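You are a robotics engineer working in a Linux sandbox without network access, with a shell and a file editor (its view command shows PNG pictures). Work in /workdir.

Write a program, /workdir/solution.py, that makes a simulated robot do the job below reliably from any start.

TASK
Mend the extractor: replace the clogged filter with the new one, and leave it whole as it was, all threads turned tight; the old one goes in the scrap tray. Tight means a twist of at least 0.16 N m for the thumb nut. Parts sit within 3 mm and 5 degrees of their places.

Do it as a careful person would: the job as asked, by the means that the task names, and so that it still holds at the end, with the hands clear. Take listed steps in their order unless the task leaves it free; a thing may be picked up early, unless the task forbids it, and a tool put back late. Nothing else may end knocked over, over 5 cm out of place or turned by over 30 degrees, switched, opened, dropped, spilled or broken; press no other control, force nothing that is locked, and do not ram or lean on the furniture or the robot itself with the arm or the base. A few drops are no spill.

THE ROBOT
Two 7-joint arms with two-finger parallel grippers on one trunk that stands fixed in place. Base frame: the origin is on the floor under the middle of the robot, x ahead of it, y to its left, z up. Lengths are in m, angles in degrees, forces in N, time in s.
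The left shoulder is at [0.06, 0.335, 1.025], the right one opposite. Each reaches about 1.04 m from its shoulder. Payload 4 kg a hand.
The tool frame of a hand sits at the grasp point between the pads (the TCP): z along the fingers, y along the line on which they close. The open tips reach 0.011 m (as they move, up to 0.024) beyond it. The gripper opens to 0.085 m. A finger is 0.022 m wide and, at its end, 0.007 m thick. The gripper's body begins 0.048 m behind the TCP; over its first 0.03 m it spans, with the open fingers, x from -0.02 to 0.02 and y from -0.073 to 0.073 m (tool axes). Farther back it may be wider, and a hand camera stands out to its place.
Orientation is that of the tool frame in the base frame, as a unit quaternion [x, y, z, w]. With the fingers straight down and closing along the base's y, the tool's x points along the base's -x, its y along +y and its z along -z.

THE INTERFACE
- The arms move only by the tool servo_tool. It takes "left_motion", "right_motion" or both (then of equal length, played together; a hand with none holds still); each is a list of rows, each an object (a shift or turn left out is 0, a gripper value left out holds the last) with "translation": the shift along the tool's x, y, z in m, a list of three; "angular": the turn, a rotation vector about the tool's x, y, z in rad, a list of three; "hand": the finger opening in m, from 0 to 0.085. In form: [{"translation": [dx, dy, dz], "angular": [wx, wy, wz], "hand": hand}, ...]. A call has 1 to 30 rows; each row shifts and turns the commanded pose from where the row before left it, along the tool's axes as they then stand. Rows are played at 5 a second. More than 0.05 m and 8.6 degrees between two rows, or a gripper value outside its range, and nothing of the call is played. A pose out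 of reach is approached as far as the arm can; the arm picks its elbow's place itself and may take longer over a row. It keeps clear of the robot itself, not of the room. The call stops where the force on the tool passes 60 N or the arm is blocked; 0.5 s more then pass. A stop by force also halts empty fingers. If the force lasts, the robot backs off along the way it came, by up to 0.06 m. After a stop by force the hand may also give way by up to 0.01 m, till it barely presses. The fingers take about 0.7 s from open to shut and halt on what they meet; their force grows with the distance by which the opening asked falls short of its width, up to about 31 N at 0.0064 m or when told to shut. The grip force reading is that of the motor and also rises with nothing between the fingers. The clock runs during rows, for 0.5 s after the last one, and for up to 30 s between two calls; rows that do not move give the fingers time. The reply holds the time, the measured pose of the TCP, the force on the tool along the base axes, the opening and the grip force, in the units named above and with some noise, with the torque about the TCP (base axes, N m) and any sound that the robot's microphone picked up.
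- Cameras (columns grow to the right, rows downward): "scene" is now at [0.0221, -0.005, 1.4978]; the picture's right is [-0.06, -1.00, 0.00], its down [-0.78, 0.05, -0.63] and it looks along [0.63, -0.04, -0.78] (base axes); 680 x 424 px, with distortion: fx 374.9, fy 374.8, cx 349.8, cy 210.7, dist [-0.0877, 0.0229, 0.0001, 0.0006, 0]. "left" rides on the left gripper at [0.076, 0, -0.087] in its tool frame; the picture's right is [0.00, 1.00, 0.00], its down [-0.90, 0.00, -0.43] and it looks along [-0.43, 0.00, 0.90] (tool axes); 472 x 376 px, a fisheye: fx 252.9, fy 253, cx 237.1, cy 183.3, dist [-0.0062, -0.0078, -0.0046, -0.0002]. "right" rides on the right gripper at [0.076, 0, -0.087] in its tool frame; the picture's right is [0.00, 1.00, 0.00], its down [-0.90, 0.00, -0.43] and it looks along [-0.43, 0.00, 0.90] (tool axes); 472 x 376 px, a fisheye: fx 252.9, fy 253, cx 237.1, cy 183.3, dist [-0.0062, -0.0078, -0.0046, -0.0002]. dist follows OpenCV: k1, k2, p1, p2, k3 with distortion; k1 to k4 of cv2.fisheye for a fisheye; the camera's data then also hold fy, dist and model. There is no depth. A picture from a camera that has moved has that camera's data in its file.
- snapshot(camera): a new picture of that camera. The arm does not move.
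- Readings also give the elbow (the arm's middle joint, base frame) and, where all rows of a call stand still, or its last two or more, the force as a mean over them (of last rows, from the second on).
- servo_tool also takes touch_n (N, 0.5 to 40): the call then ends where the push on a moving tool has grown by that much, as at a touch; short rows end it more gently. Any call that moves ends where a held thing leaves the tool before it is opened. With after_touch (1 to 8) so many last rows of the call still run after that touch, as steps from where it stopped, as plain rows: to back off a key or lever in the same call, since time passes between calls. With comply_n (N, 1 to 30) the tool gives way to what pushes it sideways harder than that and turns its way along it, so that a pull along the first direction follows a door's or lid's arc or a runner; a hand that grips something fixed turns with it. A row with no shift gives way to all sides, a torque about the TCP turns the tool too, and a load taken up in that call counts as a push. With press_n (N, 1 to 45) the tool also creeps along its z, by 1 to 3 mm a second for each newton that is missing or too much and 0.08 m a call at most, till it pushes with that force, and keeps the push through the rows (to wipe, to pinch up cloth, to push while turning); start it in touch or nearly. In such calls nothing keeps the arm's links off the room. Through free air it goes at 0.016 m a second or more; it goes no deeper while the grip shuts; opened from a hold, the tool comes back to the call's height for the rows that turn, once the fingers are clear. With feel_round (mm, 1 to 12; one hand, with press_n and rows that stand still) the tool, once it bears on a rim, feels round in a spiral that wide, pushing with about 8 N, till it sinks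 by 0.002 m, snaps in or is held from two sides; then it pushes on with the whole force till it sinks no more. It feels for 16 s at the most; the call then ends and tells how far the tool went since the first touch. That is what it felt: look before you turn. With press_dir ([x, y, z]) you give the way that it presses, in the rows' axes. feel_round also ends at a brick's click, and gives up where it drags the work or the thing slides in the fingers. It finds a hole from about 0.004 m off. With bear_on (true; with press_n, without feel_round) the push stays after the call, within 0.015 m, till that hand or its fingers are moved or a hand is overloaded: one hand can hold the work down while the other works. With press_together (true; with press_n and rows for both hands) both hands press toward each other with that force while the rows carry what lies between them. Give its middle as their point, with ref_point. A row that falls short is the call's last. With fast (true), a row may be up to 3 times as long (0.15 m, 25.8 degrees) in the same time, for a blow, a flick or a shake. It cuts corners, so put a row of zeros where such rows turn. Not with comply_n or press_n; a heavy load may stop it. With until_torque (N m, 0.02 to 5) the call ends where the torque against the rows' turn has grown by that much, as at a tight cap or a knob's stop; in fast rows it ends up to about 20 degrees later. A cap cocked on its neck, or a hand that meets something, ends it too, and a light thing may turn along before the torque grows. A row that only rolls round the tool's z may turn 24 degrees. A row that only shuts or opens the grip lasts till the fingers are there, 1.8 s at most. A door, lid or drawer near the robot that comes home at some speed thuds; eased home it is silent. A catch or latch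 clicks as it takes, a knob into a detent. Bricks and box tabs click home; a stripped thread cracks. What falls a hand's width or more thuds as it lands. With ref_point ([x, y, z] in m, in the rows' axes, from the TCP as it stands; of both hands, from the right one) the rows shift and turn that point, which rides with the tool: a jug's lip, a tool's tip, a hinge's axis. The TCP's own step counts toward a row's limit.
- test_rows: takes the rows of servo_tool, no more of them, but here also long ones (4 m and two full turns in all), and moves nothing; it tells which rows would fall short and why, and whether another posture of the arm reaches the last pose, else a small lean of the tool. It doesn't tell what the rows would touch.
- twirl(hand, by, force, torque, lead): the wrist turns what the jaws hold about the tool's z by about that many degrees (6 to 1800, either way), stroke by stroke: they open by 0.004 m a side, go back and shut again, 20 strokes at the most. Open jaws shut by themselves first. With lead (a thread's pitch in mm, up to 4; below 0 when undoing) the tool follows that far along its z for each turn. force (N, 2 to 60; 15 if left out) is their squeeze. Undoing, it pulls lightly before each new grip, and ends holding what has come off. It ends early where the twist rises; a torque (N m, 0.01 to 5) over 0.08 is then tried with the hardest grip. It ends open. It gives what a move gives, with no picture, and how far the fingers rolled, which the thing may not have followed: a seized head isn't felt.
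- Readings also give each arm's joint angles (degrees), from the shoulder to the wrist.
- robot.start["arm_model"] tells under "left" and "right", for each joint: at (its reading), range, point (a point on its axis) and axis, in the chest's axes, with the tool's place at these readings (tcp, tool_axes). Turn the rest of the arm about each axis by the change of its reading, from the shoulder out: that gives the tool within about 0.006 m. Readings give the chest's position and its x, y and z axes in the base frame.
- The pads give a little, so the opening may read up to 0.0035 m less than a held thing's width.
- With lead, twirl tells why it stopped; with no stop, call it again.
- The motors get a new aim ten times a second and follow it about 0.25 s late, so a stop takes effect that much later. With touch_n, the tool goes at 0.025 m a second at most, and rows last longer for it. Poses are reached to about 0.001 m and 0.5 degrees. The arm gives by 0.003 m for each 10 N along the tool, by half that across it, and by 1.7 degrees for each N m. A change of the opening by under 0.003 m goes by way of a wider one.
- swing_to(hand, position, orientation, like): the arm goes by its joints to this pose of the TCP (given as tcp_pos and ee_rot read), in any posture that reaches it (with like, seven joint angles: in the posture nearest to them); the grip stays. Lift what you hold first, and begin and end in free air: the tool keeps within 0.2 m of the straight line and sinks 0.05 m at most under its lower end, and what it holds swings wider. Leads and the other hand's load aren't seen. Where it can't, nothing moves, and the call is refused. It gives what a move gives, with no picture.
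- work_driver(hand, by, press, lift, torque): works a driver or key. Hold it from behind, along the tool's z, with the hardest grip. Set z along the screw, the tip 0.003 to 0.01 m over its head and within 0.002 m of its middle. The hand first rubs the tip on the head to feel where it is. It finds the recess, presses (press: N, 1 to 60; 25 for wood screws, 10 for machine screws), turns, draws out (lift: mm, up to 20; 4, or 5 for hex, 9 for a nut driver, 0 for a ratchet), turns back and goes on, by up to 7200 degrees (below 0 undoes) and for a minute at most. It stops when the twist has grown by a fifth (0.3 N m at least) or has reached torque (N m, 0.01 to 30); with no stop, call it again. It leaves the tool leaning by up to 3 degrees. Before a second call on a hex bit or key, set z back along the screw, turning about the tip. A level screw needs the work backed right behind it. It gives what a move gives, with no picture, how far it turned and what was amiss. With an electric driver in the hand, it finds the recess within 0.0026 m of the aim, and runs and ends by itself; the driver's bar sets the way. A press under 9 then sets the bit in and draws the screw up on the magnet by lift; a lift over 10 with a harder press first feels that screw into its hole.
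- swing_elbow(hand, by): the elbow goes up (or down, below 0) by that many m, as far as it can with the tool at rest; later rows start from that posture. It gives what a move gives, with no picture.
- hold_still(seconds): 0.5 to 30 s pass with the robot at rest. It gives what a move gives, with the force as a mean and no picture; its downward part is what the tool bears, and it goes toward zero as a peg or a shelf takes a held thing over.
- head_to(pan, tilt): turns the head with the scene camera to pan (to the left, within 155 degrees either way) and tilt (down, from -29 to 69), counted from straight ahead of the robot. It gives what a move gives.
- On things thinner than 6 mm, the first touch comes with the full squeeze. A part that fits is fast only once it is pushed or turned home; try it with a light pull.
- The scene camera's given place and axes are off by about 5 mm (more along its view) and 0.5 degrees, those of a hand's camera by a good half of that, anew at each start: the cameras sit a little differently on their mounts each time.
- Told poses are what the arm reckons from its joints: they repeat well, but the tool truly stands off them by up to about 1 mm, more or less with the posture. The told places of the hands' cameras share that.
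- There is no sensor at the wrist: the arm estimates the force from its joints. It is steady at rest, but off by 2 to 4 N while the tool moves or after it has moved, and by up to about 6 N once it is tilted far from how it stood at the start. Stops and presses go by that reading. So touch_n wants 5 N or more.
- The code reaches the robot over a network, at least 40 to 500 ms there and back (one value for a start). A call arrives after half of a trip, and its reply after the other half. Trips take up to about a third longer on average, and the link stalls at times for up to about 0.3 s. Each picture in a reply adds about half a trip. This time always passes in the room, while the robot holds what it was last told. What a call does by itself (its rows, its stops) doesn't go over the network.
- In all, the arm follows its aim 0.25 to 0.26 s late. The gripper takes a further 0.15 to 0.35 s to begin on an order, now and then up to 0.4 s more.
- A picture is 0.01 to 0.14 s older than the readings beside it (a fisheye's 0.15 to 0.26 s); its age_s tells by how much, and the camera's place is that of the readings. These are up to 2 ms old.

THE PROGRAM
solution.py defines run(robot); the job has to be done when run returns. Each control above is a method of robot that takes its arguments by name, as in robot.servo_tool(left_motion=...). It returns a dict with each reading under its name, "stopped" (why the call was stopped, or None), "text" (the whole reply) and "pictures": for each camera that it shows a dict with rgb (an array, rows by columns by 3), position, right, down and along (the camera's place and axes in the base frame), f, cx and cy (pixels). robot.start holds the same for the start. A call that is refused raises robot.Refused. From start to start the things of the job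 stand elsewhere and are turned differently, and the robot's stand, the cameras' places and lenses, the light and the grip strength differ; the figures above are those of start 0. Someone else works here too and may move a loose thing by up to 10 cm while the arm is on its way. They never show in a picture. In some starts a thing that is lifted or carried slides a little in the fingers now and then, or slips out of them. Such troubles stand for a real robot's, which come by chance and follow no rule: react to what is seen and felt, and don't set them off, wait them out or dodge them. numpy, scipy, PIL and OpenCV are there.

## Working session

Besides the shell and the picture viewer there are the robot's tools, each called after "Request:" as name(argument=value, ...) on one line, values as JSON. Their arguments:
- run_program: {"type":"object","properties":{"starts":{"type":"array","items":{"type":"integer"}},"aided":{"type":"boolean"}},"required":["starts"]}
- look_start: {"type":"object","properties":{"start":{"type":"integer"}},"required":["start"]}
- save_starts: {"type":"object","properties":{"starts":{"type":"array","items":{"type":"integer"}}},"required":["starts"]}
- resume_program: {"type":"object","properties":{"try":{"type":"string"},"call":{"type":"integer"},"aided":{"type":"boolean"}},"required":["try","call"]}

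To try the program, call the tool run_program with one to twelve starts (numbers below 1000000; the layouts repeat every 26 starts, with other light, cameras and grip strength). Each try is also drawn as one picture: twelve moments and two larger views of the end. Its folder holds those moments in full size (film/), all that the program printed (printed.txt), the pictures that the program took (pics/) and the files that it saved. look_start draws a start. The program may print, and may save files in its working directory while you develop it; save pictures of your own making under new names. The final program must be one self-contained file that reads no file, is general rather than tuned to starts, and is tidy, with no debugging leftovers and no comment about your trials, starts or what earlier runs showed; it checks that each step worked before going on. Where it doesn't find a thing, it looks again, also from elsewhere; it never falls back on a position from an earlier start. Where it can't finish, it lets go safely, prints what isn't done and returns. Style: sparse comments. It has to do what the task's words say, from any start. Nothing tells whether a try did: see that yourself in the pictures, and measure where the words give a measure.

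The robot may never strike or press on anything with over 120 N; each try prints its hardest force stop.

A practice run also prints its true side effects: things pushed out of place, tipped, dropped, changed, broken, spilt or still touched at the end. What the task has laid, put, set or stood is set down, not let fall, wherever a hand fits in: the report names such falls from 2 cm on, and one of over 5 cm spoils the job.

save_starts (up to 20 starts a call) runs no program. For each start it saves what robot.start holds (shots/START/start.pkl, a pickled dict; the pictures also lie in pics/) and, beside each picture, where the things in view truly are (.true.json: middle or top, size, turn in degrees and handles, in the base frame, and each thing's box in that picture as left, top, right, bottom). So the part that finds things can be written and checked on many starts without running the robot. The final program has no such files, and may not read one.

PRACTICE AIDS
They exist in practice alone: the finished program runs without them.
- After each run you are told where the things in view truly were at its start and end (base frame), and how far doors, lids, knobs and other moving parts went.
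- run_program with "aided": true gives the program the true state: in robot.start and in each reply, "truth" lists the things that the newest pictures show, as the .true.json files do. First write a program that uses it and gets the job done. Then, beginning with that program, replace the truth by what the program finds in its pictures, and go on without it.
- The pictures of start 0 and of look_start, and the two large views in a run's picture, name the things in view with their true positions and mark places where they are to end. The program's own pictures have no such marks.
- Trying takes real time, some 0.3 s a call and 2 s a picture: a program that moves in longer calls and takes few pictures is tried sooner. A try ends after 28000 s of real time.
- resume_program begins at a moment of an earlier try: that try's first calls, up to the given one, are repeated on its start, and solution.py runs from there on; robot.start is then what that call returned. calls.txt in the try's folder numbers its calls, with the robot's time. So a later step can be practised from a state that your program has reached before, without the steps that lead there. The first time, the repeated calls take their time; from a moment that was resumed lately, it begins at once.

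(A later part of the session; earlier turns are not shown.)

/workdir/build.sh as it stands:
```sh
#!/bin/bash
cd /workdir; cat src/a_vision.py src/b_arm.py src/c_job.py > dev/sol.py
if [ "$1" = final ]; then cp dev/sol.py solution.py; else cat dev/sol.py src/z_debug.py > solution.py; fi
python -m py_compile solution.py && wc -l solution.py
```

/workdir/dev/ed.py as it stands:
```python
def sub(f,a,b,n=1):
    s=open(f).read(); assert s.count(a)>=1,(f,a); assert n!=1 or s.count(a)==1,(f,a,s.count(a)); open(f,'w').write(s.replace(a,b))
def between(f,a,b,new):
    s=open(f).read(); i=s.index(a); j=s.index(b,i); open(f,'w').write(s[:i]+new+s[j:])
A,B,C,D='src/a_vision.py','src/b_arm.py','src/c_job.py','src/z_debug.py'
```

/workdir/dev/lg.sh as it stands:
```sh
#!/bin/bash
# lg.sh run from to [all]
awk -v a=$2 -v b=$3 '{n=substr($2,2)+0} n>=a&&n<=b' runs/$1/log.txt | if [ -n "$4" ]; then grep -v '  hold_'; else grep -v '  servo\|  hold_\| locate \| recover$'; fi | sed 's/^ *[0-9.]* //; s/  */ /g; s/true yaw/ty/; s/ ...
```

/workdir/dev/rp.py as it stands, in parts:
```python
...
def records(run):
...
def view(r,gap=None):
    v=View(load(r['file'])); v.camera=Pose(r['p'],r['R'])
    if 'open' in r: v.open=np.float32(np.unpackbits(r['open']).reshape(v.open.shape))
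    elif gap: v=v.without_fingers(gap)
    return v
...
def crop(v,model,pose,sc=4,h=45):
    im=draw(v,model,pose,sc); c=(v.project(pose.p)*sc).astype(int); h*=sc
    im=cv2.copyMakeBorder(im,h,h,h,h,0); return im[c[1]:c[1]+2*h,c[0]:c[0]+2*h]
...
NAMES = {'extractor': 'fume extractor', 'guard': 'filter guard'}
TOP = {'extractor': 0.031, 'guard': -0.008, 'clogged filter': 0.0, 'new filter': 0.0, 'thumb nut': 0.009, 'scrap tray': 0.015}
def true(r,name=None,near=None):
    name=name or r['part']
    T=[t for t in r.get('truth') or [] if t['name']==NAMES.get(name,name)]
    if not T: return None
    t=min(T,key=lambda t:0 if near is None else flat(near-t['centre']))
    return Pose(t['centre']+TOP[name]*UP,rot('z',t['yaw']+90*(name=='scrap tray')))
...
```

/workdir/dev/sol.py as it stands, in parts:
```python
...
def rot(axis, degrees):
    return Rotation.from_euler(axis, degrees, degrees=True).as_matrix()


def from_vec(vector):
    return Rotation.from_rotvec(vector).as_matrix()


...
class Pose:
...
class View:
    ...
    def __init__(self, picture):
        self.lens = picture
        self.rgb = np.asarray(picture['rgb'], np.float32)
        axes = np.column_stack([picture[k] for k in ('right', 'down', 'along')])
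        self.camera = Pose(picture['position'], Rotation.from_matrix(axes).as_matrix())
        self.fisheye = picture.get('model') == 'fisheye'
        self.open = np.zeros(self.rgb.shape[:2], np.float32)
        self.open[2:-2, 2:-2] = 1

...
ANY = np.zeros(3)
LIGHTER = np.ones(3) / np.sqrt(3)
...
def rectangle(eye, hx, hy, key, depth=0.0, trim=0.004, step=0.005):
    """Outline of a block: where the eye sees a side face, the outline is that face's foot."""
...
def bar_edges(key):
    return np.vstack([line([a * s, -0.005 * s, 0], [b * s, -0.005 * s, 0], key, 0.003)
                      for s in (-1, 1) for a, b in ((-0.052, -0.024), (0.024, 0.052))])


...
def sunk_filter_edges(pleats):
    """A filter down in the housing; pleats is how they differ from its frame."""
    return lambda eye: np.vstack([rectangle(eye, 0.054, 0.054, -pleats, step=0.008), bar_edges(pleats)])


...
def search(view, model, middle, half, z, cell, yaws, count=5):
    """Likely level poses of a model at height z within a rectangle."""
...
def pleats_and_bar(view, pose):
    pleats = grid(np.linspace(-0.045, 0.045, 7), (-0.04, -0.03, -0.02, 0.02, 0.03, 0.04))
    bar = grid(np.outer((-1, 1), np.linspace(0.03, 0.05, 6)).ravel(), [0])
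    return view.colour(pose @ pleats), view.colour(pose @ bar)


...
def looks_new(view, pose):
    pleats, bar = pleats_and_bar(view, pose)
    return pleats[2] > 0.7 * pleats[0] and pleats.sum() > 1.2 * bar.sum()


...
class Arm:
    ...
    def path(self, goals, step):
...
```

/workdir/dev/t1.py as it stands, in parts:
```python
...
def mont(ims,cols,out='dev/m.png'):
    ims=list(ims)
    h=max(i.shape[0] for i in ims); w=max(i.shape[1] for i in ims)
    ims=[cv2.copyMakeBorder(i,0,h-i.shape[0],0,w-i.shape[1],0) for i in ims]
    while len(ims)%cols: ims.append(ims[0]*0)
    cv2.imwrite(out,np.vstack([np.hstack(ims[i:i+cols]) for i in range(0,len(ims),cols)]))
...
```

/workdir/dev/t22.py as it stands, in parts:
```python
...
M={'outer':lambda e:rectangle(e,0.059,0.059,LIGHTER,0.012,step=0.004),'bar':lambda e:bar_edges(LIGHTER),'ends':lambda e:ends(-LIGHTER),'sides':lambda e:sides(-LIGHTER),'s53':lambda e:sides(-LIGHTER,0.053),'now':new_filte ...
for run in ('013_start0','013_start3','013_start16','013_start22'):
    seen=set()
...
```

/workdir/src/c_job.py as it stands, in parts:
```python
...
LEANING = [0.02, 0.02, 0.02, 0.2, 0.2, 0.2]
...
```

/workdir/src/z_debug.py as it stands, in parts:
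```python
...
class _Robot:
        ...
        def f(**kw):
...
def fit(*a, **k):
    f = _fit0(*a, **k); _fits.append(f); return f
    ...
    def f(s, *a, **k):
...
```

View /workdir/dev/m.png

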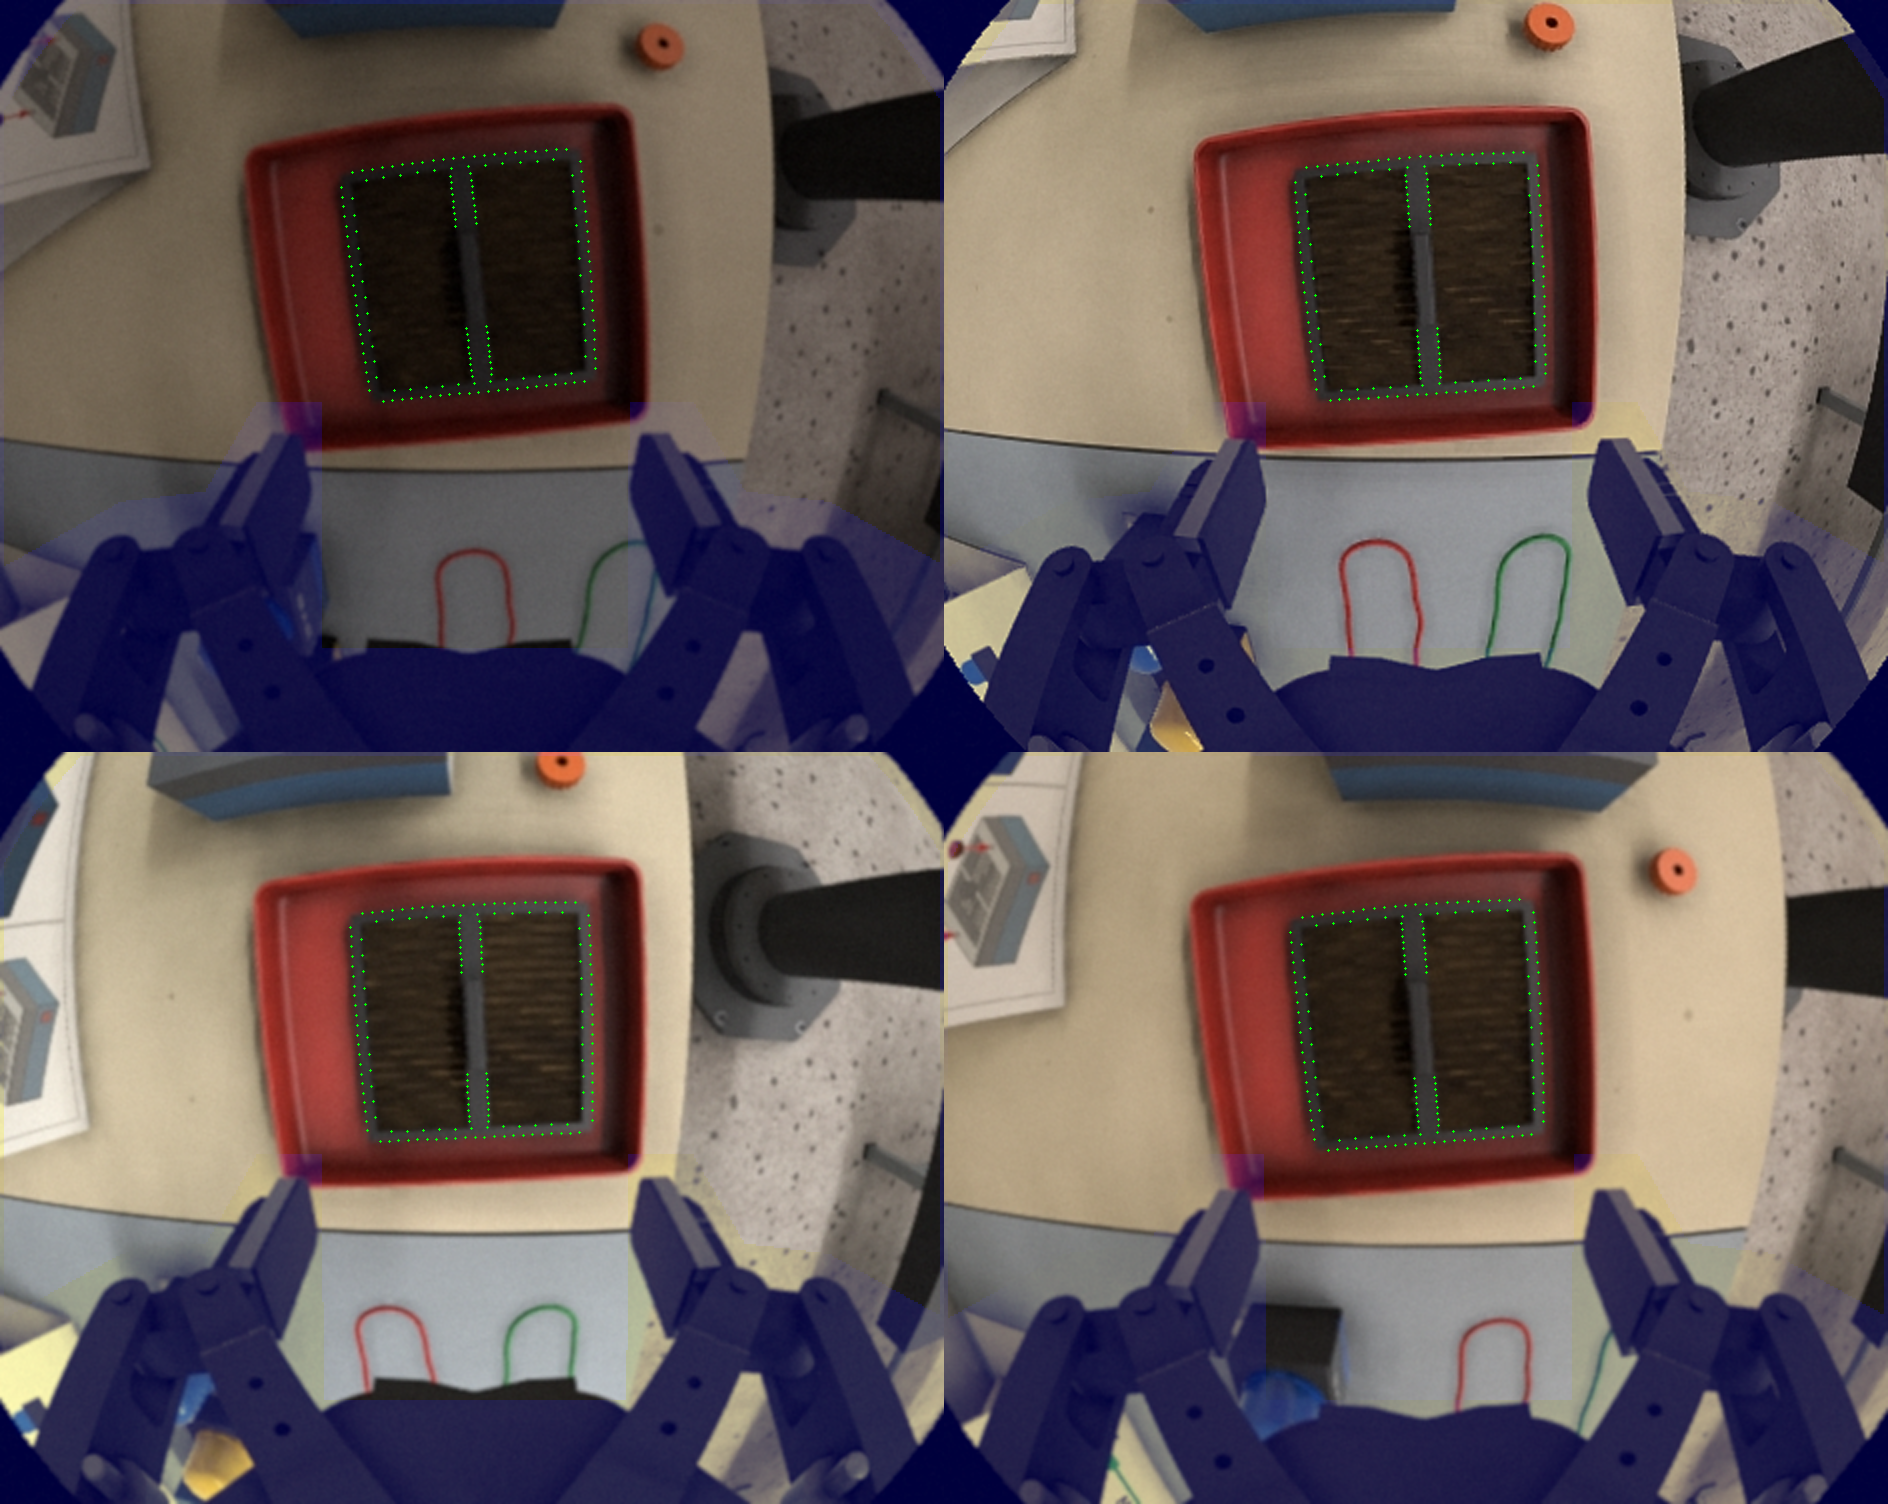

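```bash
cd /workdir; ls shots | tr '\n' ' '; cat > dev/t31.py <<'E'
import sys,glob; sys.path[:0]=['dev']
from rp import *
for d in sorted(glob.glob('runs/014_*')):
    out=[]
    for side in('left','right','scene'):
        fs=sorted(glob.glob(d+f'/pics/*_{side}.png'))
        P=np.array([np.percentile(cv2.imread(f).mean(-1),90) for f in fs[::2]])
        im=cv2.imread(fs[-1]).astype('f4').mean(-1); nz=np.median(np.abs(cv2.Laplacian(im,-1)))
        out.append('%s %3.0f %3.0f %3.0f (first %3.0f) nz %.1f'%(side,*np.percentile(P,[0,50,100]),P[0],nz))
    print(d[9:],*out)
E
python dev/t31.py
```

```text
0 1 10 11 12 13 14 15 16 17 18 19 2 20 21 22 23 24 25 3 4 5 6 7 8 9 start0 left 149 163 176 (first 161) nz 3.7 right 163 185 202 (first 202) nz 2.7 scene 169 169 169 (first 169) nz 4.3
start1 left 132 150 169 (first 169) nz 5.0 right 141 162 187 (first 187) nz 5.3 scene 161 161 161 (first 161) nz 4.0
start10 left 118 141 154 (first 154) nz 2.0 right 104 124 137 (first 137) nz 2.0 scene 147 147 147 (first 147) nz 5.7
start11 left 159 182 193 (first 188) nz 3.3 right 152 167 179 (first 179) nz 2.7 scene 192 192 192 (first 192) nz 5.3
start2 left 140 165 183 (first 183) nz 2.3 right 137 144 172 (first 159) nz 5.7 scene 151 154 157 (first 157) nz 4.7
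start22 left 167 194 214 (first 182) nz 3.0 right 165 180 204 (first 189) nz 3.3 scene 179 183 187 (first 187) nz 5.0
start4 left 166 184 193 (first 184) nz 3.0 right 197 220 234 (first 234) nz 5.3 scene 183 183 183 (first 183) nz 5.7
start5 left 128 152 159 (first 158) nz 3.3 right 129 148 174 (first 155) nz 3.3 scene 145 145 145 (first 145) nz 4.7
start6 left  95 103 115 (first 104) nz 2.7 right 129 158 166 (first 161) nz 2.3 scene 174 175 182 (first 182) nz 4.7
start7 left 185 196 213 (first 199) nz 5.3 right 168 186 213 (first 213) nz 3.3 scene 201 201 201 (first 201) nz 6.3
start8 left 178 194 216 (first 203) nz 2.7 right 148 175 205 (first 205) nz 2.3 scene 186 186 186 (first 186) nz 4.0
start9 left 149 166 187 (first 161) nz 2.7 right 123 144 172 (first 172) nz 2.3 scene 169 169 169 (first 169) nz 3.3
```

```bash
cd /workdir; W=170 dev/lg.sh 014_start2 150 330 | grep -v 'sight extractor' | head -90
```

```text
#152 take_up left old
#156 hold old change [-0.1, 0.1, 0.1] [0.0, 0.3, -0.1] 0.92 1 [698.4, -55.2, 871.0] y90.2 t0.3 ERR [0.4, -0.2, 0.0] ty -90.0 tilt 0
#162 sight old None [] others ['0.56', '0.54'] 26 
#165 sight old [579.4, 92.7, 755.2] y90.8 t0.0 ['0.61/1.00'] others ['0.56', '0.50'] 5 ERR [11.4, 0.7, -13.8] ty -91.0 tilt 17
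#168 sight old [569.3, 86.1, 768.3] y89.9 t17.0 ['0.74/1.00'] others ['0.65', '0.52'] 27 ERR [1.3, -5.9, -0.7] ty -91.0 tilt 17
#171 sight scrap tray [710.8, 157.7, 769.4] y174.6 t0.0 ['0.88/0.96'] others ['0.59', '0.56'] 6 ERR [0.8, -0.3, -0.6] ty -96.0 tilt 0
#171 pick left old
#174 sight old [570.8, 92.1, 763.0] y90.0 t10.3 ['0.77/0.74'] others ['0.63', '0.55'] 26 ERR [2.8, 0.1, -6.0] ty -91.0 tilt 17
#178 sight old [571.7, 91.6, 752.9] y89.7 t0.0 ['0.50/0.77'] others ['0.41', '0.39'] 5 ERR [3.7, -0.4, -16.1] ty -91.0 tilt 17
#182 sight old [574.6, 91.2, 756.1] y89.8 t0.0 ['0.48/0.77'] others ['0.38', '0.24'] 5 ERR [5.6, 0.2, -12.9] ty -91.0 tilt 17
#185 !! pick Setback('the fingers do not get down beside the old')
#190 sight old [573.7, 91.5, 769.0] y89.9 t17.6 ['0.91/1.00'] others ['0.68', '0.57'] 27 ERR [1.7, -0.5, -1.0] ty -91.0 tilt 18
#193 sight scrap tray [712.3, 157.7, 769.4] y175.0 t0.0 ['0.87/0.96'] others ['0.58', '0.56'] 6 ERR [1.3, -0.3, -0.6] ty -95.0 tilt 0
#193 pick left old
#196 sight old [576.8, 92.2, 757.7] y90.1 t0.0 ['0.55/0.74'] others ['0.41', '0.38'] 5 ERR [4.8, 0.2, -12.3] ty -91.0 tilt 18
#200 sight old [577.5, 92.1, 755.3] y89.9 t0.0 ['0.47/0.77'] others ['0.34', '0.22'] 5 ERR [5.5, 0.1, -14.7] ty -91.0 tilt 18
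#202 !! pick Setback('the fingers do not get down beside the old')
#207 sight old [574.3, 92.0, 769.3] y90.1 t17.7 ['0.94/1.00'] others ['0.61', '0.55'] 27 ERR [1.3, -0.0, -0.7] ty -90.0 tilt 18
#210 sight scrap tray [713.3, 158.0, 769.3] y175.2 t0.0 ['0.87/0.96'] others ['0.59', '0.55'] 6 ERR [1.3, 0.0, -0.7] ty -95.0 tilt 0
#210 pick left old
#213 sight old [578.0, 92.4, 758.2] y89.9 t0.0 ['0.57/0.76'] others ['0.46', '0.33'] 5 ERR [5.0, 0.4, -11.8] ty -90.0 tilt 18
#217 sight old None [] others ['0.72', '0.59'] 26 
#217 !! pick Setback('the old is no longer there')
#222 sight old [574.5, 91.8, 768.9] y90.0 t17.7 ['0.93/1.00'] others ['0.55', '0.54'] 27 ERR [1.5, -0.2, -1.1] ty -90.0 tilt 18
#225 sight scrap tray [713.2, 157.8, 769.5] y175.2 t0.0 ['0.87/0.96'] others ['0.59', '0.57'] 6 ERR [1.2, -0.2, -0.5] ty -95.0 tilt 0
#225 pick left old
#228 sight old [576.3, 92.5, 763.6] y90.0 t10.7 ['0.77/0.77'] others ['0.66', '0.57'] 26 ERR [3.3, 0.5, -6.4] ty -90.0 tilt 18
#232 sight old [577.6, 92.1, 753.5] y89.8 t0.0 ['0.49/0.76'] others ['0.39', '0.37'] 5 ERR [4.6, 0.1, -16.5] ty -90.0 tilt 18
#236 sight old None [] others ['0.73', '0.57'] 26 
#236 !! pick Setback('the old is no longer there')
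#241 sight old [576.2, 90.7, 769.2] y90.0 t17.6 ['0.95/1.00'] others ['0.60', '0.55'] 27 ERR [1.2, -0.3, 0.2] ty -90.0 tilt 17
#244 sight scrap tray [715.3, 157.9, 769.4] y175.4 t0.0 ['0.87/0.96'] others ['0.58', '0.56'] 6 ERR [1.3, -0.1, -0.6] ty -95.0 tilt 0
#244 pick left old
#247 sight old [577.7, 91.7, 763.5] y90.0 t11.2 ['0.85/0.76'] others ['0.72', '0.64'] 26 ERR [2.7, 0.7, -5.5] ty -90.0 tilt 17
#251 sight old [579.0, 91.6, 753.1] y89.9 t0.0 ['0.47/0.76'] others ['0.39', '0.37'] 5 ERR [4.0, 0.6, -15.9] ty -90.0 tilt 17
#255 sight old None [] others ['0.75', '0.67'] 26 
#255 !! pick Setback('the old is no longer there')
#260 sight old [579.6, 90.7, 769.3] y90.4 t17.4 ['0.94/1.00'] others ['0.57', '0.57'] 27 ERR [1.6, -0.3, 0.3] ty -90.0 tilt 18
#263 sight scrap tray [718.1, 158.1, 769.5] y175.5 t0.0 ['0.88/0.96'] others ['0.59', '0.56'] 6 ERR [1.1, 0.1, -0.5] ty -95.0 tilt 0
#263 pick left old
#266 sight old [581.2, 91.1, 763.6] y90.4 t10.9 ['0.80/0.76'] others ['0.74', '0.70'] 26 ERR [3.2, 0.1, -5.4] ty -90.0 tilt 18
#270 sight old [582.3, 91.2, 753.5] y90.4 t0.0 ['0.50/0.76'] others ['0.38', '0.37'] 5 ERR [4.3, 0.2, -15.5] ty -90.0 tilt 18
#274 sight old [579.9, 90.9, 771.1] y90.6 t11.9 ['0.75/0.73'] others ['0.45', '0.38'] 26 ERR [0.9, -0.1, 2.1] ty -90.0 tilt 18
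#278 take_up left old
#282 hold old change [-0.2, -1.6, 1.7] [0.0, -0.3, -0.3] 0.67 31 [582.6, 90.9, 871.8] y91.0 t11.7 ERR [2.6, -0.1, -0.2] ty -89.0 tilt 15
#285 sight scrap tray [718.3, 158.7, 769.4] y175.6 t0.0 ['0.98/0.63'] others ['0.78', '0.61'] 6 ERR [1.3, 0.7, -0.6] ty -95.0 tilt 0
#285 set_down left [706.3, 159.6, 756.5] y175.6 t0.0 
#285 hover left [706.3, 159.6, 756.5] y175.6 t0.0 
#288 hold old change [0.0, 0.2, -0.3] [0.0, -0.3, 0.0] 0.76 1 [706.1, 159.5, 792.2] y85.9 t0.3 ERR [2.1, 0.5, 0.2] ty -94.0 tilt 3
#290 release left
#295 sight old [705.5, 158.7, 756.7] y85.2 t0.0 ['0.91/1.00'] others ['0.58', '0.56'] 6 ERR [1.5, -0.3, 0.7] ty -95.0 tilt 0
#298 sight scrap tray [718.4, 157.7, 769.4] y175.6 t0.0 ['0.97/0.96'] others ['0.55', '0.52'] 6 ERR [1.4, -0.3, -0.6] ty -95.0 tilt 0
#302 sight new filter [706.3, -273.4, 752.1] y173.9 t0.0 ['0.71/1.00'] others ['0.57', '0.43'] 6 ERR [0.3, 0.6, 0.1] ty 174.0 tilt 0
#302 pick right new filter [698.8, -55.1, 804.6] y90.1 t0.0
#305 sight new filter [730.5, -368.7, 752.5] y173.4 t0.0 ['0.80/0.51'] others ['0.76', '0.52'] 6 ERR [25.5, -2.7, 0.5] ty 174.0 tilt 0
#309 sight new filter None [] others ['0.44', '0.41'] 27 
#309 !! pick Setback('the new filter is no longer there')
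#314 sight new filter None [] others ['0.66', '0.66'] 27 
#317 sight new filter [707.8, -365.6, 749.6] y173.7 t0.0 ['0.95/1.00'] others ['0.73', '0.56'] 6 ERR [2.8, 0.4, -2.4] ty 174.0 tilt 0
#320 sight new filter [705.4, -365.8, 752.2] y173.5 t0.0 ['0.72/1.00'] others ['0.65', '0.55'] 6 ERR [0.4, 0.2, 0.2] ty 174.0 tilt 0
#320 pick right new filter [698.8, -55.1, 804.6] y90.1 t0.0
#323 sight new filter [705.5, -366.0, 752.7] y173.6 t0.0 ['0.73/0.73'] others ['0.59', '0.49'] 6 ERR [0.5, 0.0, 0.7] ty 174.0 tilt 0
#327 take_up right new filter
#330 hold new filter change [-0.1, 0.2, 0.2] [0.0, -0.1, 0.2] 0.75 1 [705.8, -365.9, 782.4] y173.4 t0.1 ERR [0.8, 0.1, 0.4] ty 174.0 tilt 0
#330 fit_onto right extractor 
```

```bash
cd /workdir; cat > dev/t32.py <<'E'
import sys; sys.path[:0]=['dev']
from rp import *
ims=[]
for run,lo,hi,name in [('014_start2',160,290,'clogged filter'),('013_start0',681,735,'new filter')]:
    R=[r for r in records(run) if r['part']==name and 'got' in r and lo<=r['n']<=hi]
    print(run,[(r['n'],os.path.basename(r['file'])) for r in R]); print([t for t in R[2]['truth'] if t['name']==name])
    for r in R[:: max(1,len(R)//6)][:6]:
        im=cv2.imread(r['file']); cv2.putText(im,str(r['n']),(5,20),0,0.7,(0,255,0),2); ims.append(im[:376,:472])
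mont(ims,4)
E
python dev/t32.py
```

```text
014_start2 [(162, '194_left.png'), (165, '197_scene.png'), (168, '200_left.png'), (174, '206_left.png'), (178, '211_left.png'), (182, '215_left.png'), (190, '223_left.png'), (196, '230_left.png'), (200, '234_left.png'), (207, '241_left.png'), (213, '248_left.png'), (217, '252_left.png'), (222, '257_left.png'), (228, '264_left.png'), (232, '268_left.png'), (236, '272_left.png'), (241, '278_left.png'), (247, '284_left.png'), (251, '289_left.png'), (255, '293_left.png'), (260, '298_left.png'), (266, '305_left.png'), (270, '309_left.png'), (274, '313_left.png')]
[{'name': 'clogged filter', 'centre': [0.568, 0.092, 0.769], 'size': [0.118, 0.118, 0.024], 'yaw': -91.0, 'tilt': 17, 'foot_top_z': [0.74, 0.798]}]
013_start0 [(681, '737_right.png'), (684, '740_scene.png'), (687, '743_right.png'), (690, '746_right.png'), (693, '749_right.png'), (696, '752_right.png'), (699, '755_right.png'), (702, '758_right.png'), (705, '761_right.png'), (708, '764_right.png'), (711, '767_right.png'), (714, '770_right.png'), (717, '773_right.png'), (720, '777_scene.png'), (723, '780_right.png'), (726, '783_right.png'), (729, '786_right.png'), (732, '789_right.png'), (735, '792_right.png')]
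[{'name': 'new filter', 'centre': [0.662, 0.045, 0.819], 'size': [0.118, 0.118, 0.024], 'yaw': 91.0, 'tilt': 14, 'foot_top_z': [0.792, 0.845]}]
```

View /workdir/dev/m.png

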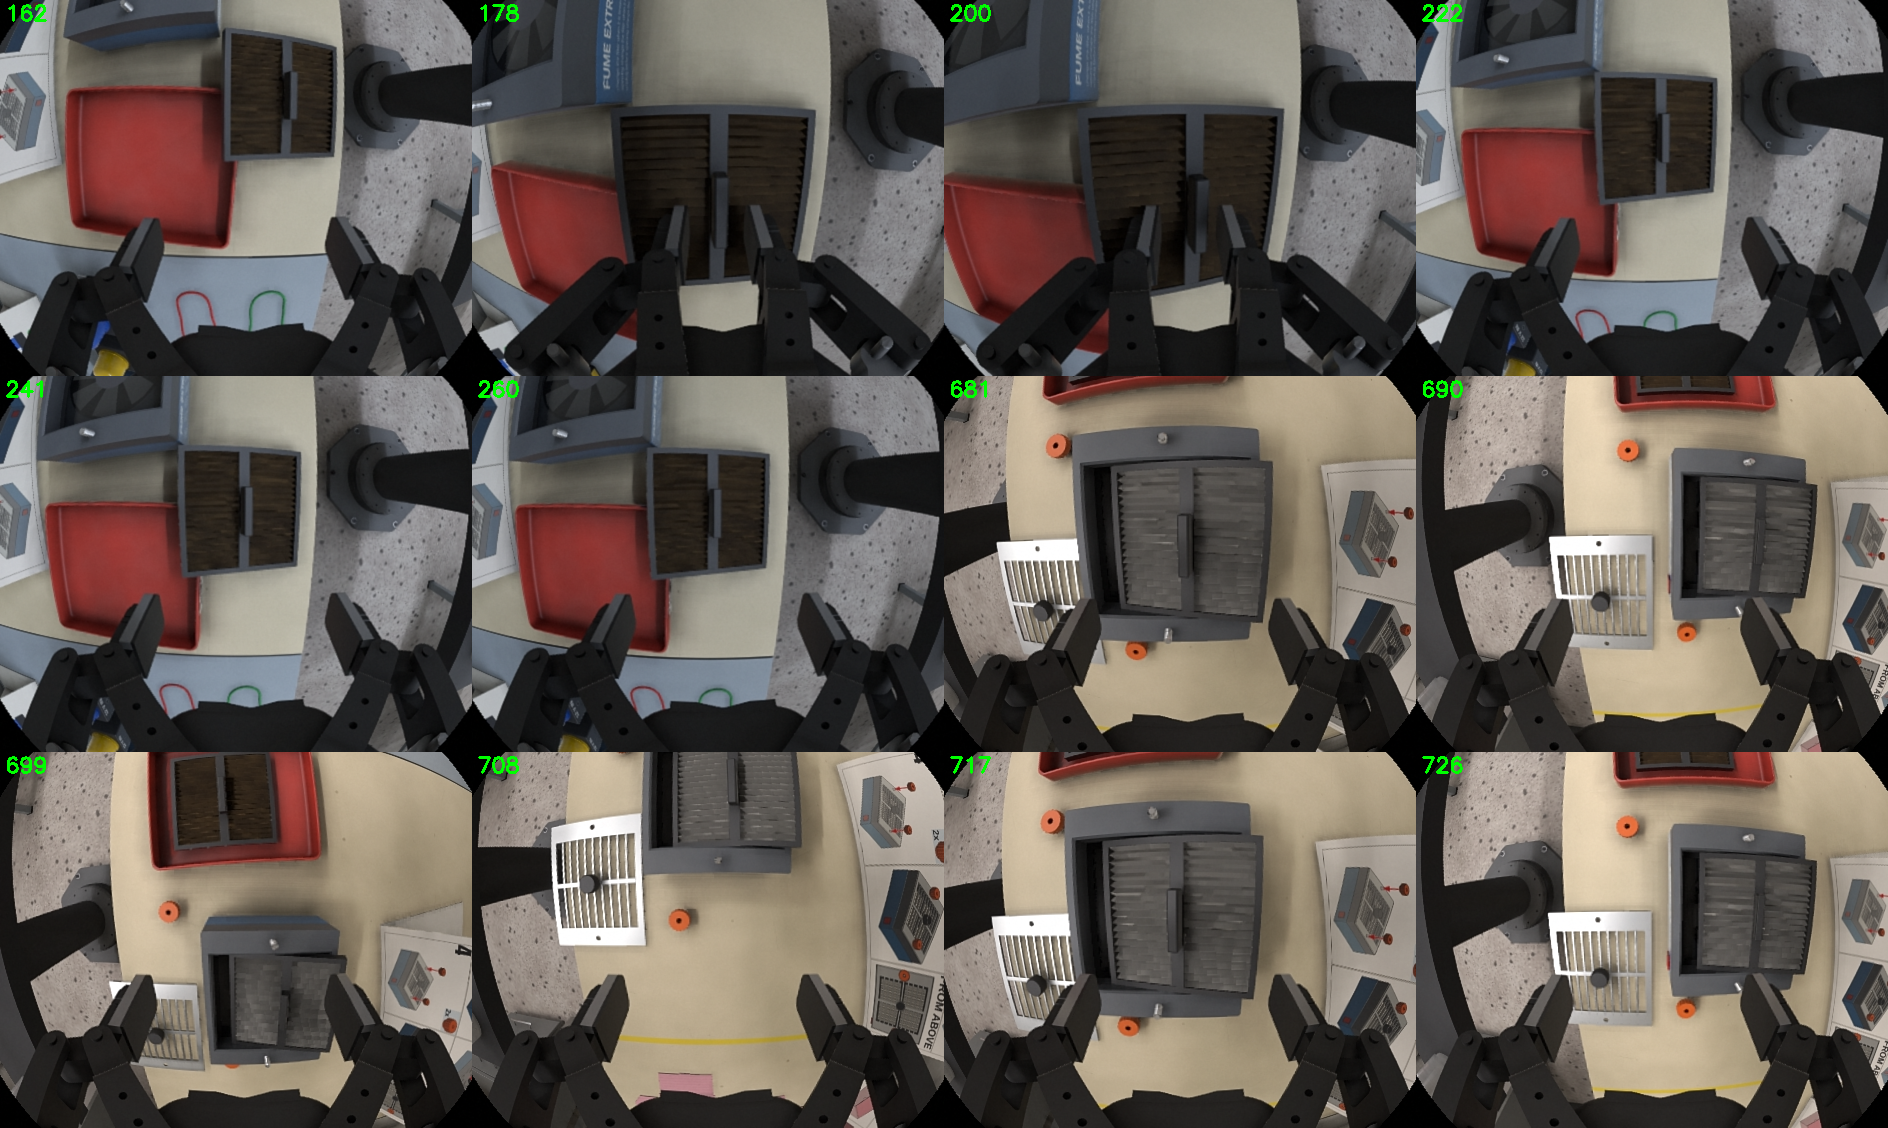

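```bash
cd /workdir; cp -r src dev/src_014; python - <<'E'
import sys; sys.path[:0]=['dev']
from ed import *
sub(A,"""        self.rgb = np.asarray(picture['rgb'], np.float32)
""","""        self.rgb = np.array(picture['rgb'], np.float32)
        self.rgb *= max(175 / (np.percentile(self.rgb.mean(-1), 90) + 1), 1)
""")
E
./build.sh; cat > dev/t33.py <<'E'
import sys; sys.path[:0]=['dev']
from rp import *
import time
TILTS=[Pose([0,0,0],from_vec(v)) for v in ([0,0,0],[.26,0,0],[-.26,0,0],[0,.26,0],[0,-.26,0])]
def both(eye): return np.vstack([rectangle(eye,0.059,0.059,ANY,0.012,step=0.008),rectangle(eye, 0.054, 0.054, -LIGHTER, step=0.006), bar_edges(LIGHTER)])
ims=[]
for run,lo,hi,name in [('013_start0',681,716,'new filter')]:
    R=[r for r in records(run) if r['part']==name and 'got' in r and lo<=r['n']<=hi]
    for r in R:
        v=view(r); T=true(r)
        if not v.fisheye: continue
        for nm,model in (('edges',new_filter_edges),('sunk',sunk_filter_edges(LIGHTER)),('both',both)):
            t=time.time()
            starts=[p for z in 0.74+np.arange(0.015,0.11,0.015) for p in search(v,model,r['last'][0],(.16,.16),z,0.002,range(0,180,3),2)]
            fs=[fit(v,model,s@k,LEANING) for s in starts for k in TILTS]
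            fs=[fit(v,model,f.pose,LEANING) for f in sorted(fs,key=lambda f:-f.score*f.seen**.3)[:8]]
            fs=[fit(v,model,f.pose,LEANING) for f in fs]
            fs.sort(key=lambda f:-f.score*f.seen**.3); f=fs[0]
            bad=[g.score for g in fs if np.linalg.norm(g.pose.p-T.p)>0.008]
            print(r['n'],nm,np.round((f.pose.p-T.p)*1000),'tilt %.0f score %.2f seen %.2f'%(f.pose.tilt,f.score,f.seen),looks_new(v,f.pose),'bad',np.round(bad[:1],2),'%.1fs'%(time.time()-t))
E
python dev/t33.py
```

```text
1402 solution.py
681 edges [-213. -111. -125.] tilt 0 score 0.86 seen 0.54 False bad [0.86] 5.2s
681 sunk [-136.  -54.  -20.] tilt 6 score 0.73 seen 0.52 False bad [0.73] 4.8s
681 both [-158.  -61.  -58.] tilt 17 score 0.71 seen 0.59 False bad [0.71] 7.1s
687 edges [-157.  -89.  -47.] tilt 24 score 0.85 seen 0.42 False bad [0.85] 4.2s
687 sunk [-143.  -53.  -24.] tilt 5 score 0.72 seen 0.57 False bad [0.72] 4.0s
687 both [-158.  -58.  -48.] tilt 13 score 0.65 seen 0.56 False bad [0.65] 6.0s
690 edges [-182. -101.  -97.] tilt 11 score 0.71 seen 0.85 False bad [0.71] 4.3s
690 sunk [-10.   3.  22.] tilt 2 score 0.77 seen 0.79 True bad [0.77] 4.1s
690 both [ 0. -0. -1.] tilt 13 score 0.71 seen 0.85 True bad [0.59] 6.2s
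693 edges [-168.  -89.  -48.] tilt 22 score 0.87 seen 0.42 False bad [0.87] 4.6s
693 sunk [-82. 155. -83.] tilt 31 score 0.67 seen 0.77 True bad [0.67] 4.0s
693 both [-149.  -56.  -36.] tilt 15 score 0.59 seen 0.53 False bad [0.59] 6.2s
696 edges [-20.  -3.  21.] tilt 10 score 0.85 seen 0.50 True bad [0.85] 5.0s
696 sunk [-14.  -2.  15.] tilt 12 score 0.94 seen 0.58 True bad [0.94] 4.8s
696 both [ 7.  1. -8.] tilt 26 score 0.84 seen 0.61 True bad [0.84] 7.1s
699 edges [-154.  -49.  -31.] tilt 1 score 0.75 seen 0.41 False bad [0.75] 4.5s
699 sunk [-4. 14. 18.] tilt 15 score 0.65 seen 0.80 True bad [0.65] 4.4s
699 both [-138.  -33.  -13.] tilt 1 score 0.76 seen 0.47 False bad [0.76] 6.2s
702 edges [-20.  -4.  21.] tilt 5 score 0.76 seen 0.42 True bad [0.76] 4.5s
702 sunk [-14.  -4.  15.] tilt 13 score 0.90 seen 0.43 True bad [0.9] 4.1s
702 both [-21.  -4.  21.] tilt 5 score 0.70 seen 0.44 True bad [0.7] 5.8s
705 edges [-196. -113. -131.] tilt 3 score 0.82 seen 0.47 False bad [0.82] 4.4s
705 sunk [-143.  -54.  -24.] tilt 5 score 0.74 seen 0.58 False bad [0.74] 3.9s
705 both [-156.  -88.  -43.] tilt 14 score 0.72 seen 0.51 False bad [0.72] 5.8s
708 edges [-174.  -92.  -76.] tilt 6 score 0.70 seen 1.00 False bad [0.7] 4.4s
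708 sunk [-165.  -95.  -78.] tilt 17 score 0.70 seen 1.00 False bad [0.7] 4.0s
708 both [-173.  -93.  -71.] tilt 7 score 0.61 seen 1.00 True bad [0.61] 6.2s
711 edges [-154.  -91.  -57.] tilt 2 score 0.76 seen 0.46 False bad [0.76] 5.1s
711 sunk [0. 4. 1.] tilt 5 score 0.57 seen 1.00 False bad [0.52] 4.5s
711 both [ 1.  6. -4.] tilt 14 score 0.56 seen 0.98 False bad [0.64] 6.6s
714 edges [-151.  -91.  -49.] tilt 4 score 0.72 seen 0.64 False bad [0.72] 4.8s
714 sunk [-55. 153. -45.] tilt 21 score 0.74 seen 0.55 True bad [0.74] 4.5s
714 both [-164.  -96.  -76.] tilt 21 score 0.69 seen 0.70 False bad [0.69] 6.8s
```

```bash
cd /workdir; cat > dev/t34.py <<'E'
import sys; sys.path[:0]=['dev']
from rp import *
import time
def both(eye): return np.vstack([rectangle(eye,0.059,0.059,ANY,0.012,step=0.008),rectangle(eye, 0.054, 0.054, -LIGHTER, step=0.006), bar_edges(LIGHTER)])
ims=[]
for run,lo,hi,name in [('013_start0',681,716,'new filter')]:
    R=[r for r in records(run) if r['part']==name and 'got' in r and lo<=r['n']<=hi]
    for r in R:
        v=view(r); T=true(r); H=true(r,'extractor')
        if not v.fisheye: continue
        for nm,model in (('sunk',sunk_filter_edges(LIGHTER)),('both',both)):
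            t=time.time()
            starts=search(v,model,H.p,(.07,.07),H.p[2]+0.012,0.002,range(0,180,3),5)
            for a in range(0,360,90):
                for d in np.arange(0.005,0.05,0.004):
                    starts+=[H@Pose([0,0,0],rot('z',a))@Pose([d,0,0.001],rot('y',-14)@rot('z',b)) for b in (0,90)]
            fs=[fit(v,model,s,[.01,.01,.001,.01,.01,.1]) for s in starts]
            fs=[fit(v,model,f.pose,[.01,.01,.001,.01,.01,.1]) for f in sorted(fs,key=lambda f:-f.score*f.seen**.3)[:8]]
            fs.sort(key=lambda f:-f.score*f.seen**.3); f=fs[0]
            bad=[g.score for g in fs if np.linalg.norm(g.pose.p-T.p)>0.008]
            print(r['n'],nm,np.round((f.pose.p-T.p)*1000),'tilt %.0f score %.2f seen %.2f'%(f.pose.tilt,f.score,f.seen),looks_new(v,f.pose),'bad',np.round(bad[:1],2),'%.1fs'%(time.time()-t),np.round(pleats_and_bar(v,f.pose)).tolist())
            if nm=='both': ims.append(crop(v,model,f.pose,2,120))
mont(ims[:8],4)
E
python dev/t34.py
```

```text
681 sunk [ 1. -1. -3.] tilt 14 score 0.52 seen 0.96 False bad [0.47] 1.0s [[88.0, 86.0, 82.0], [88.0, 85.0, 81.0]]
681 both [ 0. -1. -2.] tilt 14 score 0.58 seen 0.94 False bad [0.44] 1.4s [[88.0, 85.0, 82.0], [86.0, 83.0, 79.0]]
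687 sunk [ 1. -0. -3.] tilt 14 score 0.53 seen 0.94 True bad [0.41] 0.9s [[89.0, 85.0, 82.0], [71.0, 69.0, 69.0]]
687 both [ 0. -0. -1.] tilt 14 score 0.57 seen 0.91 True bad [] 1.4s [[89.0, 85.0, 81.0], [70.0, 69.0, 69.0]]
690 sunk [ 0.  0. -1.] tilt 14 score 0.61 seen 0.81 True bad [0.56] 1.0s [[83.0, 80.0, 76.0], [58.0, 57.0, 56.0]]
690 both [ 0. -0. -1.] tilt 14 score 0.71 seen 0.85 True bad [] 1.3s [[84.0, 81.0, 76.0], [58.0, 57.0, 56.0]]
693 sunk [ 2. -0. -3.] tilt 14 score 0.52 seen 0.95 False bad [0.46] 0.9s [[90.0, 87.0, 84.0], [87.0, 84.0, 80.0]]
693 both [ 1. -0. -2.] tilt 14 score 0.57 seen 0.93 False bad [] 1.3s [[89.0, 86.0, 82.0], [84.0, 81.0, 77.0]]
696 sunk [ 0.  0. -1.] tilt 14 score 0.78 seen 0.71 True bad [] 0.9s [[86.0, 83.0, 79.0], [48.0, 46.0, 47.0]]
696 both [ 2.  0. -4.] tilt 13 score 0.79 seen 0.68 False bad [0.67] 1.2s [[81.0, 77.0, 74.0], [96.0, 93.0, 89.0]]
699 sunk [-2. 10. 11.] tilt 0 score 0.54 seen 0.81 True bad [0.54] 0.9s [[84.0, 80.0, 77.0], [55.0, 53.0, 53.0]]
699 both [ 1.  1. -1.] tilt 14 score 0.47 seen 0.73 True bad [0.38] 1.3s [[84.0, 81.0, 77.0], [54.0, 53.0, 53.0]]
702 sunk [ 0. -0. -0.] tilt 14 score 0.79 seen 0.46 True bad [] 1.0s [[88.0, 84.0, 80.0], [50.0, 48.0, 48.0]]
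702 both [ 1. -1. -3.] tilt 14 score 0.64 seen 0.54 False bad [0.6] 1.3s [[86.0, 82.0, 78.0], [105.0, 101.0, 97.0]]
705 sunk [-5. -0. -3.] tilt 14 score 0.51 seen 0.94 False bad [] 1.0s [[84.0, 80.0, 78.0], [78.0, 75.0, 72.0]]
705 both [ 0. -0. -2.] tilt 14 score 0.55 seen 0.91 False bad [] 1.2s [[88.0, 84.0, 81.0], [77.0, 74.0, 71.0]]
708 sunk [-5. -2. -0.] tilt 14 score 0.52 seen 0.82 False bad [0.54] 0.8s [[92.0, 89.0, 85.0], [99.0, 95.0, 91.0]]
708 both [ 0. -1. -1.] tilt 14 score 0.57 seen 0.74 False bad [] 1.1s [[95.0, 91.0, 86.0], [100.0, 96.0, 91.0]]
711 sunk [ 1. -1. -3.] tilt 15 score 0.58 seen 1.00 False bad [0.47] 0.8s [[89.0, 86.0, 81.0], [88.0, 85.0, 82.0]]
711 both [ 1. -0. -2.] tilt 14 score 0.60 seen 0.98 False bad [] 1.1s [[88.0, 85.0, 81.0], [88.0, 84.0, 81.0]]
714 sunk [-4.  5. -0.] tilt 14 score 0.52 seen 1.00 False bad [0.46] 0.8s [[99.0, 96.0, 92.0], [94.0, 91.0, 88.0]]
714 both [ 0. -0. -1.] tilt 14 score 0.56 seen 1.00 False bad [0.49] 1.1s [[100.0, 97.0, 92.0], [91.0, 90.0, 90.0]]
```

```bash
cd /workdir; grep -n 'fit_onto left' runs/014_start6/log.txt; n=$(grep 'fit_onto left' runs/014_start6/log.txt | head -1 | sed 's/.*#\([0-9]*\).*/\1/'); W=200 dev/lg.sh 014_start6 $n $((n+30)) all
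```

```text
365: 922.6 #361 fit_onto left guard   
437:1032.1 #424 fit_onto left guard   
#361 hold nut change [-0.6, 0.3, 0.0] [-0.0, 0.2, 0.0] 0.89 1 [573.8, 84.8, 890.0] y-0.0 t0.2 ERR [-1.2, 0.8, -1.0] ty 45.0 tilt 1
#361 fit_onto left guard 
#361 locate left guard
#362 servo l 7 [700.2, 59.5, 875.8] q3,7 -17.0 63.4 f [-1.5, -1.1, 1.1] tz 0.04 gap 0.0253 32.8 
#364 sight guard [699.6, -10.1, 821.5] y85.7 t0.1 ['0.80/0.78'] others ['0.53', '0.53'] 11 ERR [-0.4, -0.1, -0.5] ty -94.0 tilt 0
#364 hold nut change [0.0, 0.0, -0.1] [-0.0, -0.0, 0.0] 0.75 1 [699.9, 59.9, 890.9] y-29.9 t0.3 ERR [-1.1, 0.9, -1.1] ty 15.0 tilt 1
#365 servo l 2 [705.3, 62.5, 843.7] q3,7 -17.2 67.6 f [-1.0, -1.4, 2.0] tz -0.06 gap 0.0253 33.1 
#367 hold nut change [0.1, 0.0, -0.1] [0.0, -0.1, -0.0] 0.78 1 [705.1, 62.4, 859.7] y-34.2 t0.2 ERR [-0.9, 0.4, -1.3] ty 11.0 tilt 1
#367 sight guard [699.4, -10.3, 821.5] y85.8 t0.0 ['0.80/0.70'] others ['0.47', '0.41'] 11 ERR [-0.6, -0.3, -0.5] ty -94.0 tilt 0
#368 servo l 3 [705.1, 62.6, 840.5] q3,7 -17.2 67.5 f [-1.5, -2.6, -1.0] tz 0.04 gap 0.0253 32.3 
#369 servo l 7 {'touch_n': 6} [704.9, 62.4, 833.9] q3,7 -17.1 67.4 f [-0.4, -0.1, 0.7] tz 0.1 gap 0.0253 33.4 row 6 : touch 
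#371 servo l 4 {'touch_n': 6} [705.0, 62.3, 834.0] q3,7 -17.1 67.3 f [-2.6, -0.3, 2.2] tz 0.11 gap 0.0253 32.6 row 3 : touch 
#373 servo l 10 {'press_n': 8, 'feel_round': 3} [701.7, 66.7, 828.1] q3,7 -16.8 67.3 f [-0.6, 10.5, 8.8] tz -0.09 gap 0.025 33.3 [('the left tool went since the first touch', [-0.003, 0.0043, -0.0012]
#373 release left
#374 servo l 1 [701.6, 66.8, 828.0] q3,7 -16.7 67.3 f [-1.9, 0.3, 1.0] tz 0.01 gap 0.0387 0.1 
#375 servo l 4 [696.6, 57.6, 869.1] q3,7 -16.9 67.9 f [-1.4, 0.0, 0.4] tz -0.05 gap 0.0387 0.1 
#375 !! fit_onto Setback('the left arm does not get where it should')
#375 recover
#376 servo l 7 [681.9, 62.6, 970.0] q3,7 -16.0 70.5 f [-2.2, -1.6, -1.5] tz -0.08 gap 0.0387 0.0 
#377 swing l 0 {'position': [0.42, 0.4, 1.024], 'like': [-3.2, 26.6, -32.4, 80.1, 14.3, 77.3, np.float64(60.000000000000014)], 'orientation': [-0.7071067811865475, 0.7071067811865477, 4.32978028117746
#378 servo r 1 [420.5, -399.8, 1000.6] q3,7 -60.5 82.9 f [1.1, -1.4, -0.4] tz 0.05 gap 0.0141 0.1 
#378 locate left nut
#379 servo l 14 [699.9, 75.4, 875.0] q3,7 -27.0 65.4 f [-1.6, -0.3, 0.0] tz 0.21 gap 0.0851 0.1 
#381 sight nut [701.6, 66.7, 843.7] y0.0 t0.0 ['0.89/1.00'] others ['0.24', '0.21'] 9 ERR [-0.4, 0.7, -2.3] ty 10.0 tilt 0
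#381 pick left nut
#382 servo l 5 [701.3, 66.5, 851.9] q3,7 -21.5 62.1 f [-2.0, -2.0, 0.6] tz 0.03 gap 0.0474 0.0 
#384 sight nut [701.5, 66.9, 844.3] y-0.0 t0.0 ['0.75/1.00'] others ['0.39', '0.39'] 9 ERR [-0.5, 0.9, -1.7] ty 10.0 tilt 0
#385 servo l 2 [701.9, 66.8, 852.3] q3,7 -21.2 62.2 f [0.3, -1.0, 0.7] tz 0.01 gap 0.0474 0.0 
#386 servo l 11 {'touch_n': 7} [701.6, 67.3, 829.6] q3,7 -21.1 61.8 f [-0.6, -1.0, 0.7] tz 0.05 gap 0.0474 0.1 
#387 servo l 1 [701.4, 67.3, 829.7] q3,7 -21.1 61.9 f [-1.6, -0.5, -0.1] tz -0.01 gap 0.0256 32.8 
#387 take_up left nut
#388 servo l 5 {'touch_n': 7} [701.3, 67.4, 829.5] q3,7 -21.0 61.8 f [0.0, -0.1, 0.6] tz 0.09 gap 0.0253 32.7 row 3 : touch 
#390 servo l 2 {'touch_n': 6} [701.3, 67.4, 829.5] q3,7 -21.0 61.9 f [-0.3, -0.8, 0.5] tz -0.01 gap 0.0253 32.9 
#390 release left
#391 servo l 1 [701.6, 67.4, 830.8] q3,7 -21.0 61.9 f [-1.7, 0.8, 1.3] tz -0.08 gap 0.039 0.0 
#391 !! pick Setback('the nut is stuck')
#391 recover
```

```bash
cd /workdir; for r in runs/014_*; do echo "$r: $(grep -c feel_round $r/log.txt)"; grep feel_round $r/log.txt | cut -c1-260; done
```

```text
runs/014_start0: 0
runs/014_start1: 0
runs/014_start10: 0
runs/014_start11: 1
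 796.9 #354     servo l 10 {'press_n': 8, 'feel_round': 3} [593.6, 118.6, 829.9] q3,7 -19.2 58.3 f [1.8, 0.5, 9.2] tz 0.06 gap 0.0252 30.5  [('the left tool went since the first touch', [-0.0033, 0.0017, -0.0011])]
runs/014_start2: 1
 930.7 #403     servo r 10 {'press_n': 8, 'feel_round': 3} [698.0, -128.0, 831.2] q3,7 -13.7 66.7 f [1.5, -0.5, -0.9] tz 0.12 gap 0.0253 29.9 stopped in row 10 (right hand): it sank and bears again, or is held from two sides [('the right tool went since the fi
runs/014_start22: 0
runs/014_start4: 1
 554.6 #262     servo r 10 {'press_n': 8, 'feel_round': 3} [697.2, -128.0, 830.5] q3,7 -12.2 66.9 f [1.8, -0.5, 0.1] tz 0.18 gap 0.0252 33.8 stopped in row 10 (right hand): it sank and bears again, or is held from two sides [('the right tool went since the fir
runs/014_start5: 0
runs/014_start6: 2
 727.1 #295     servo r 10 {'press_n': 8, 'feel_round': 3} [694.1, -84.0, 833.7] q3,7 -29.7 73.5 f [5.0, -3.4, 2.7] tz -0.04 gap 0.0259 32.7  [('the right tool went since the first touch', [-0.0037, -0.005, -0.0014])]
 957.1 #373     servo l 10 {'press_n': 8, 'feel_round': 3} [701.7, 66.7, 828.1] q3,7 -16.8 67.3 f [-0.6, 10.5, 8.8] tz -0.09 gap 0.025 33.3  [('the left tool went since the first touch', [-0.003, 0.0043, -0.0012])]
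runs/014_start7: 0
runs/014_start8: 0
runs/014_start9: 2
 628.2 #286     servo r 10 {'press_n': 8, 'feel_round': 3} [647.7, -127.0, 832.7] q3,7 -24.5 68.7 f [-0.4, 0.2, 0.6] tz 0.0 gap 0.0252 31.1 stopped in row 10 (right hand): it sank and bears again, or is held from two sides [('the right tool went since the firs
 821.2 #367     servo l 10 {'press_n': 8, 'feel_round': 3} [647.9, 18.2, 830.4] q3,7 -17.3 55.4 f [-0.4, -0.7, 1.6] tz -0.18 gap 0.0252 30.2 stopped in row 10 (left hand): it sank and bears again, or is held from two sides [('the left tool went since the first
```

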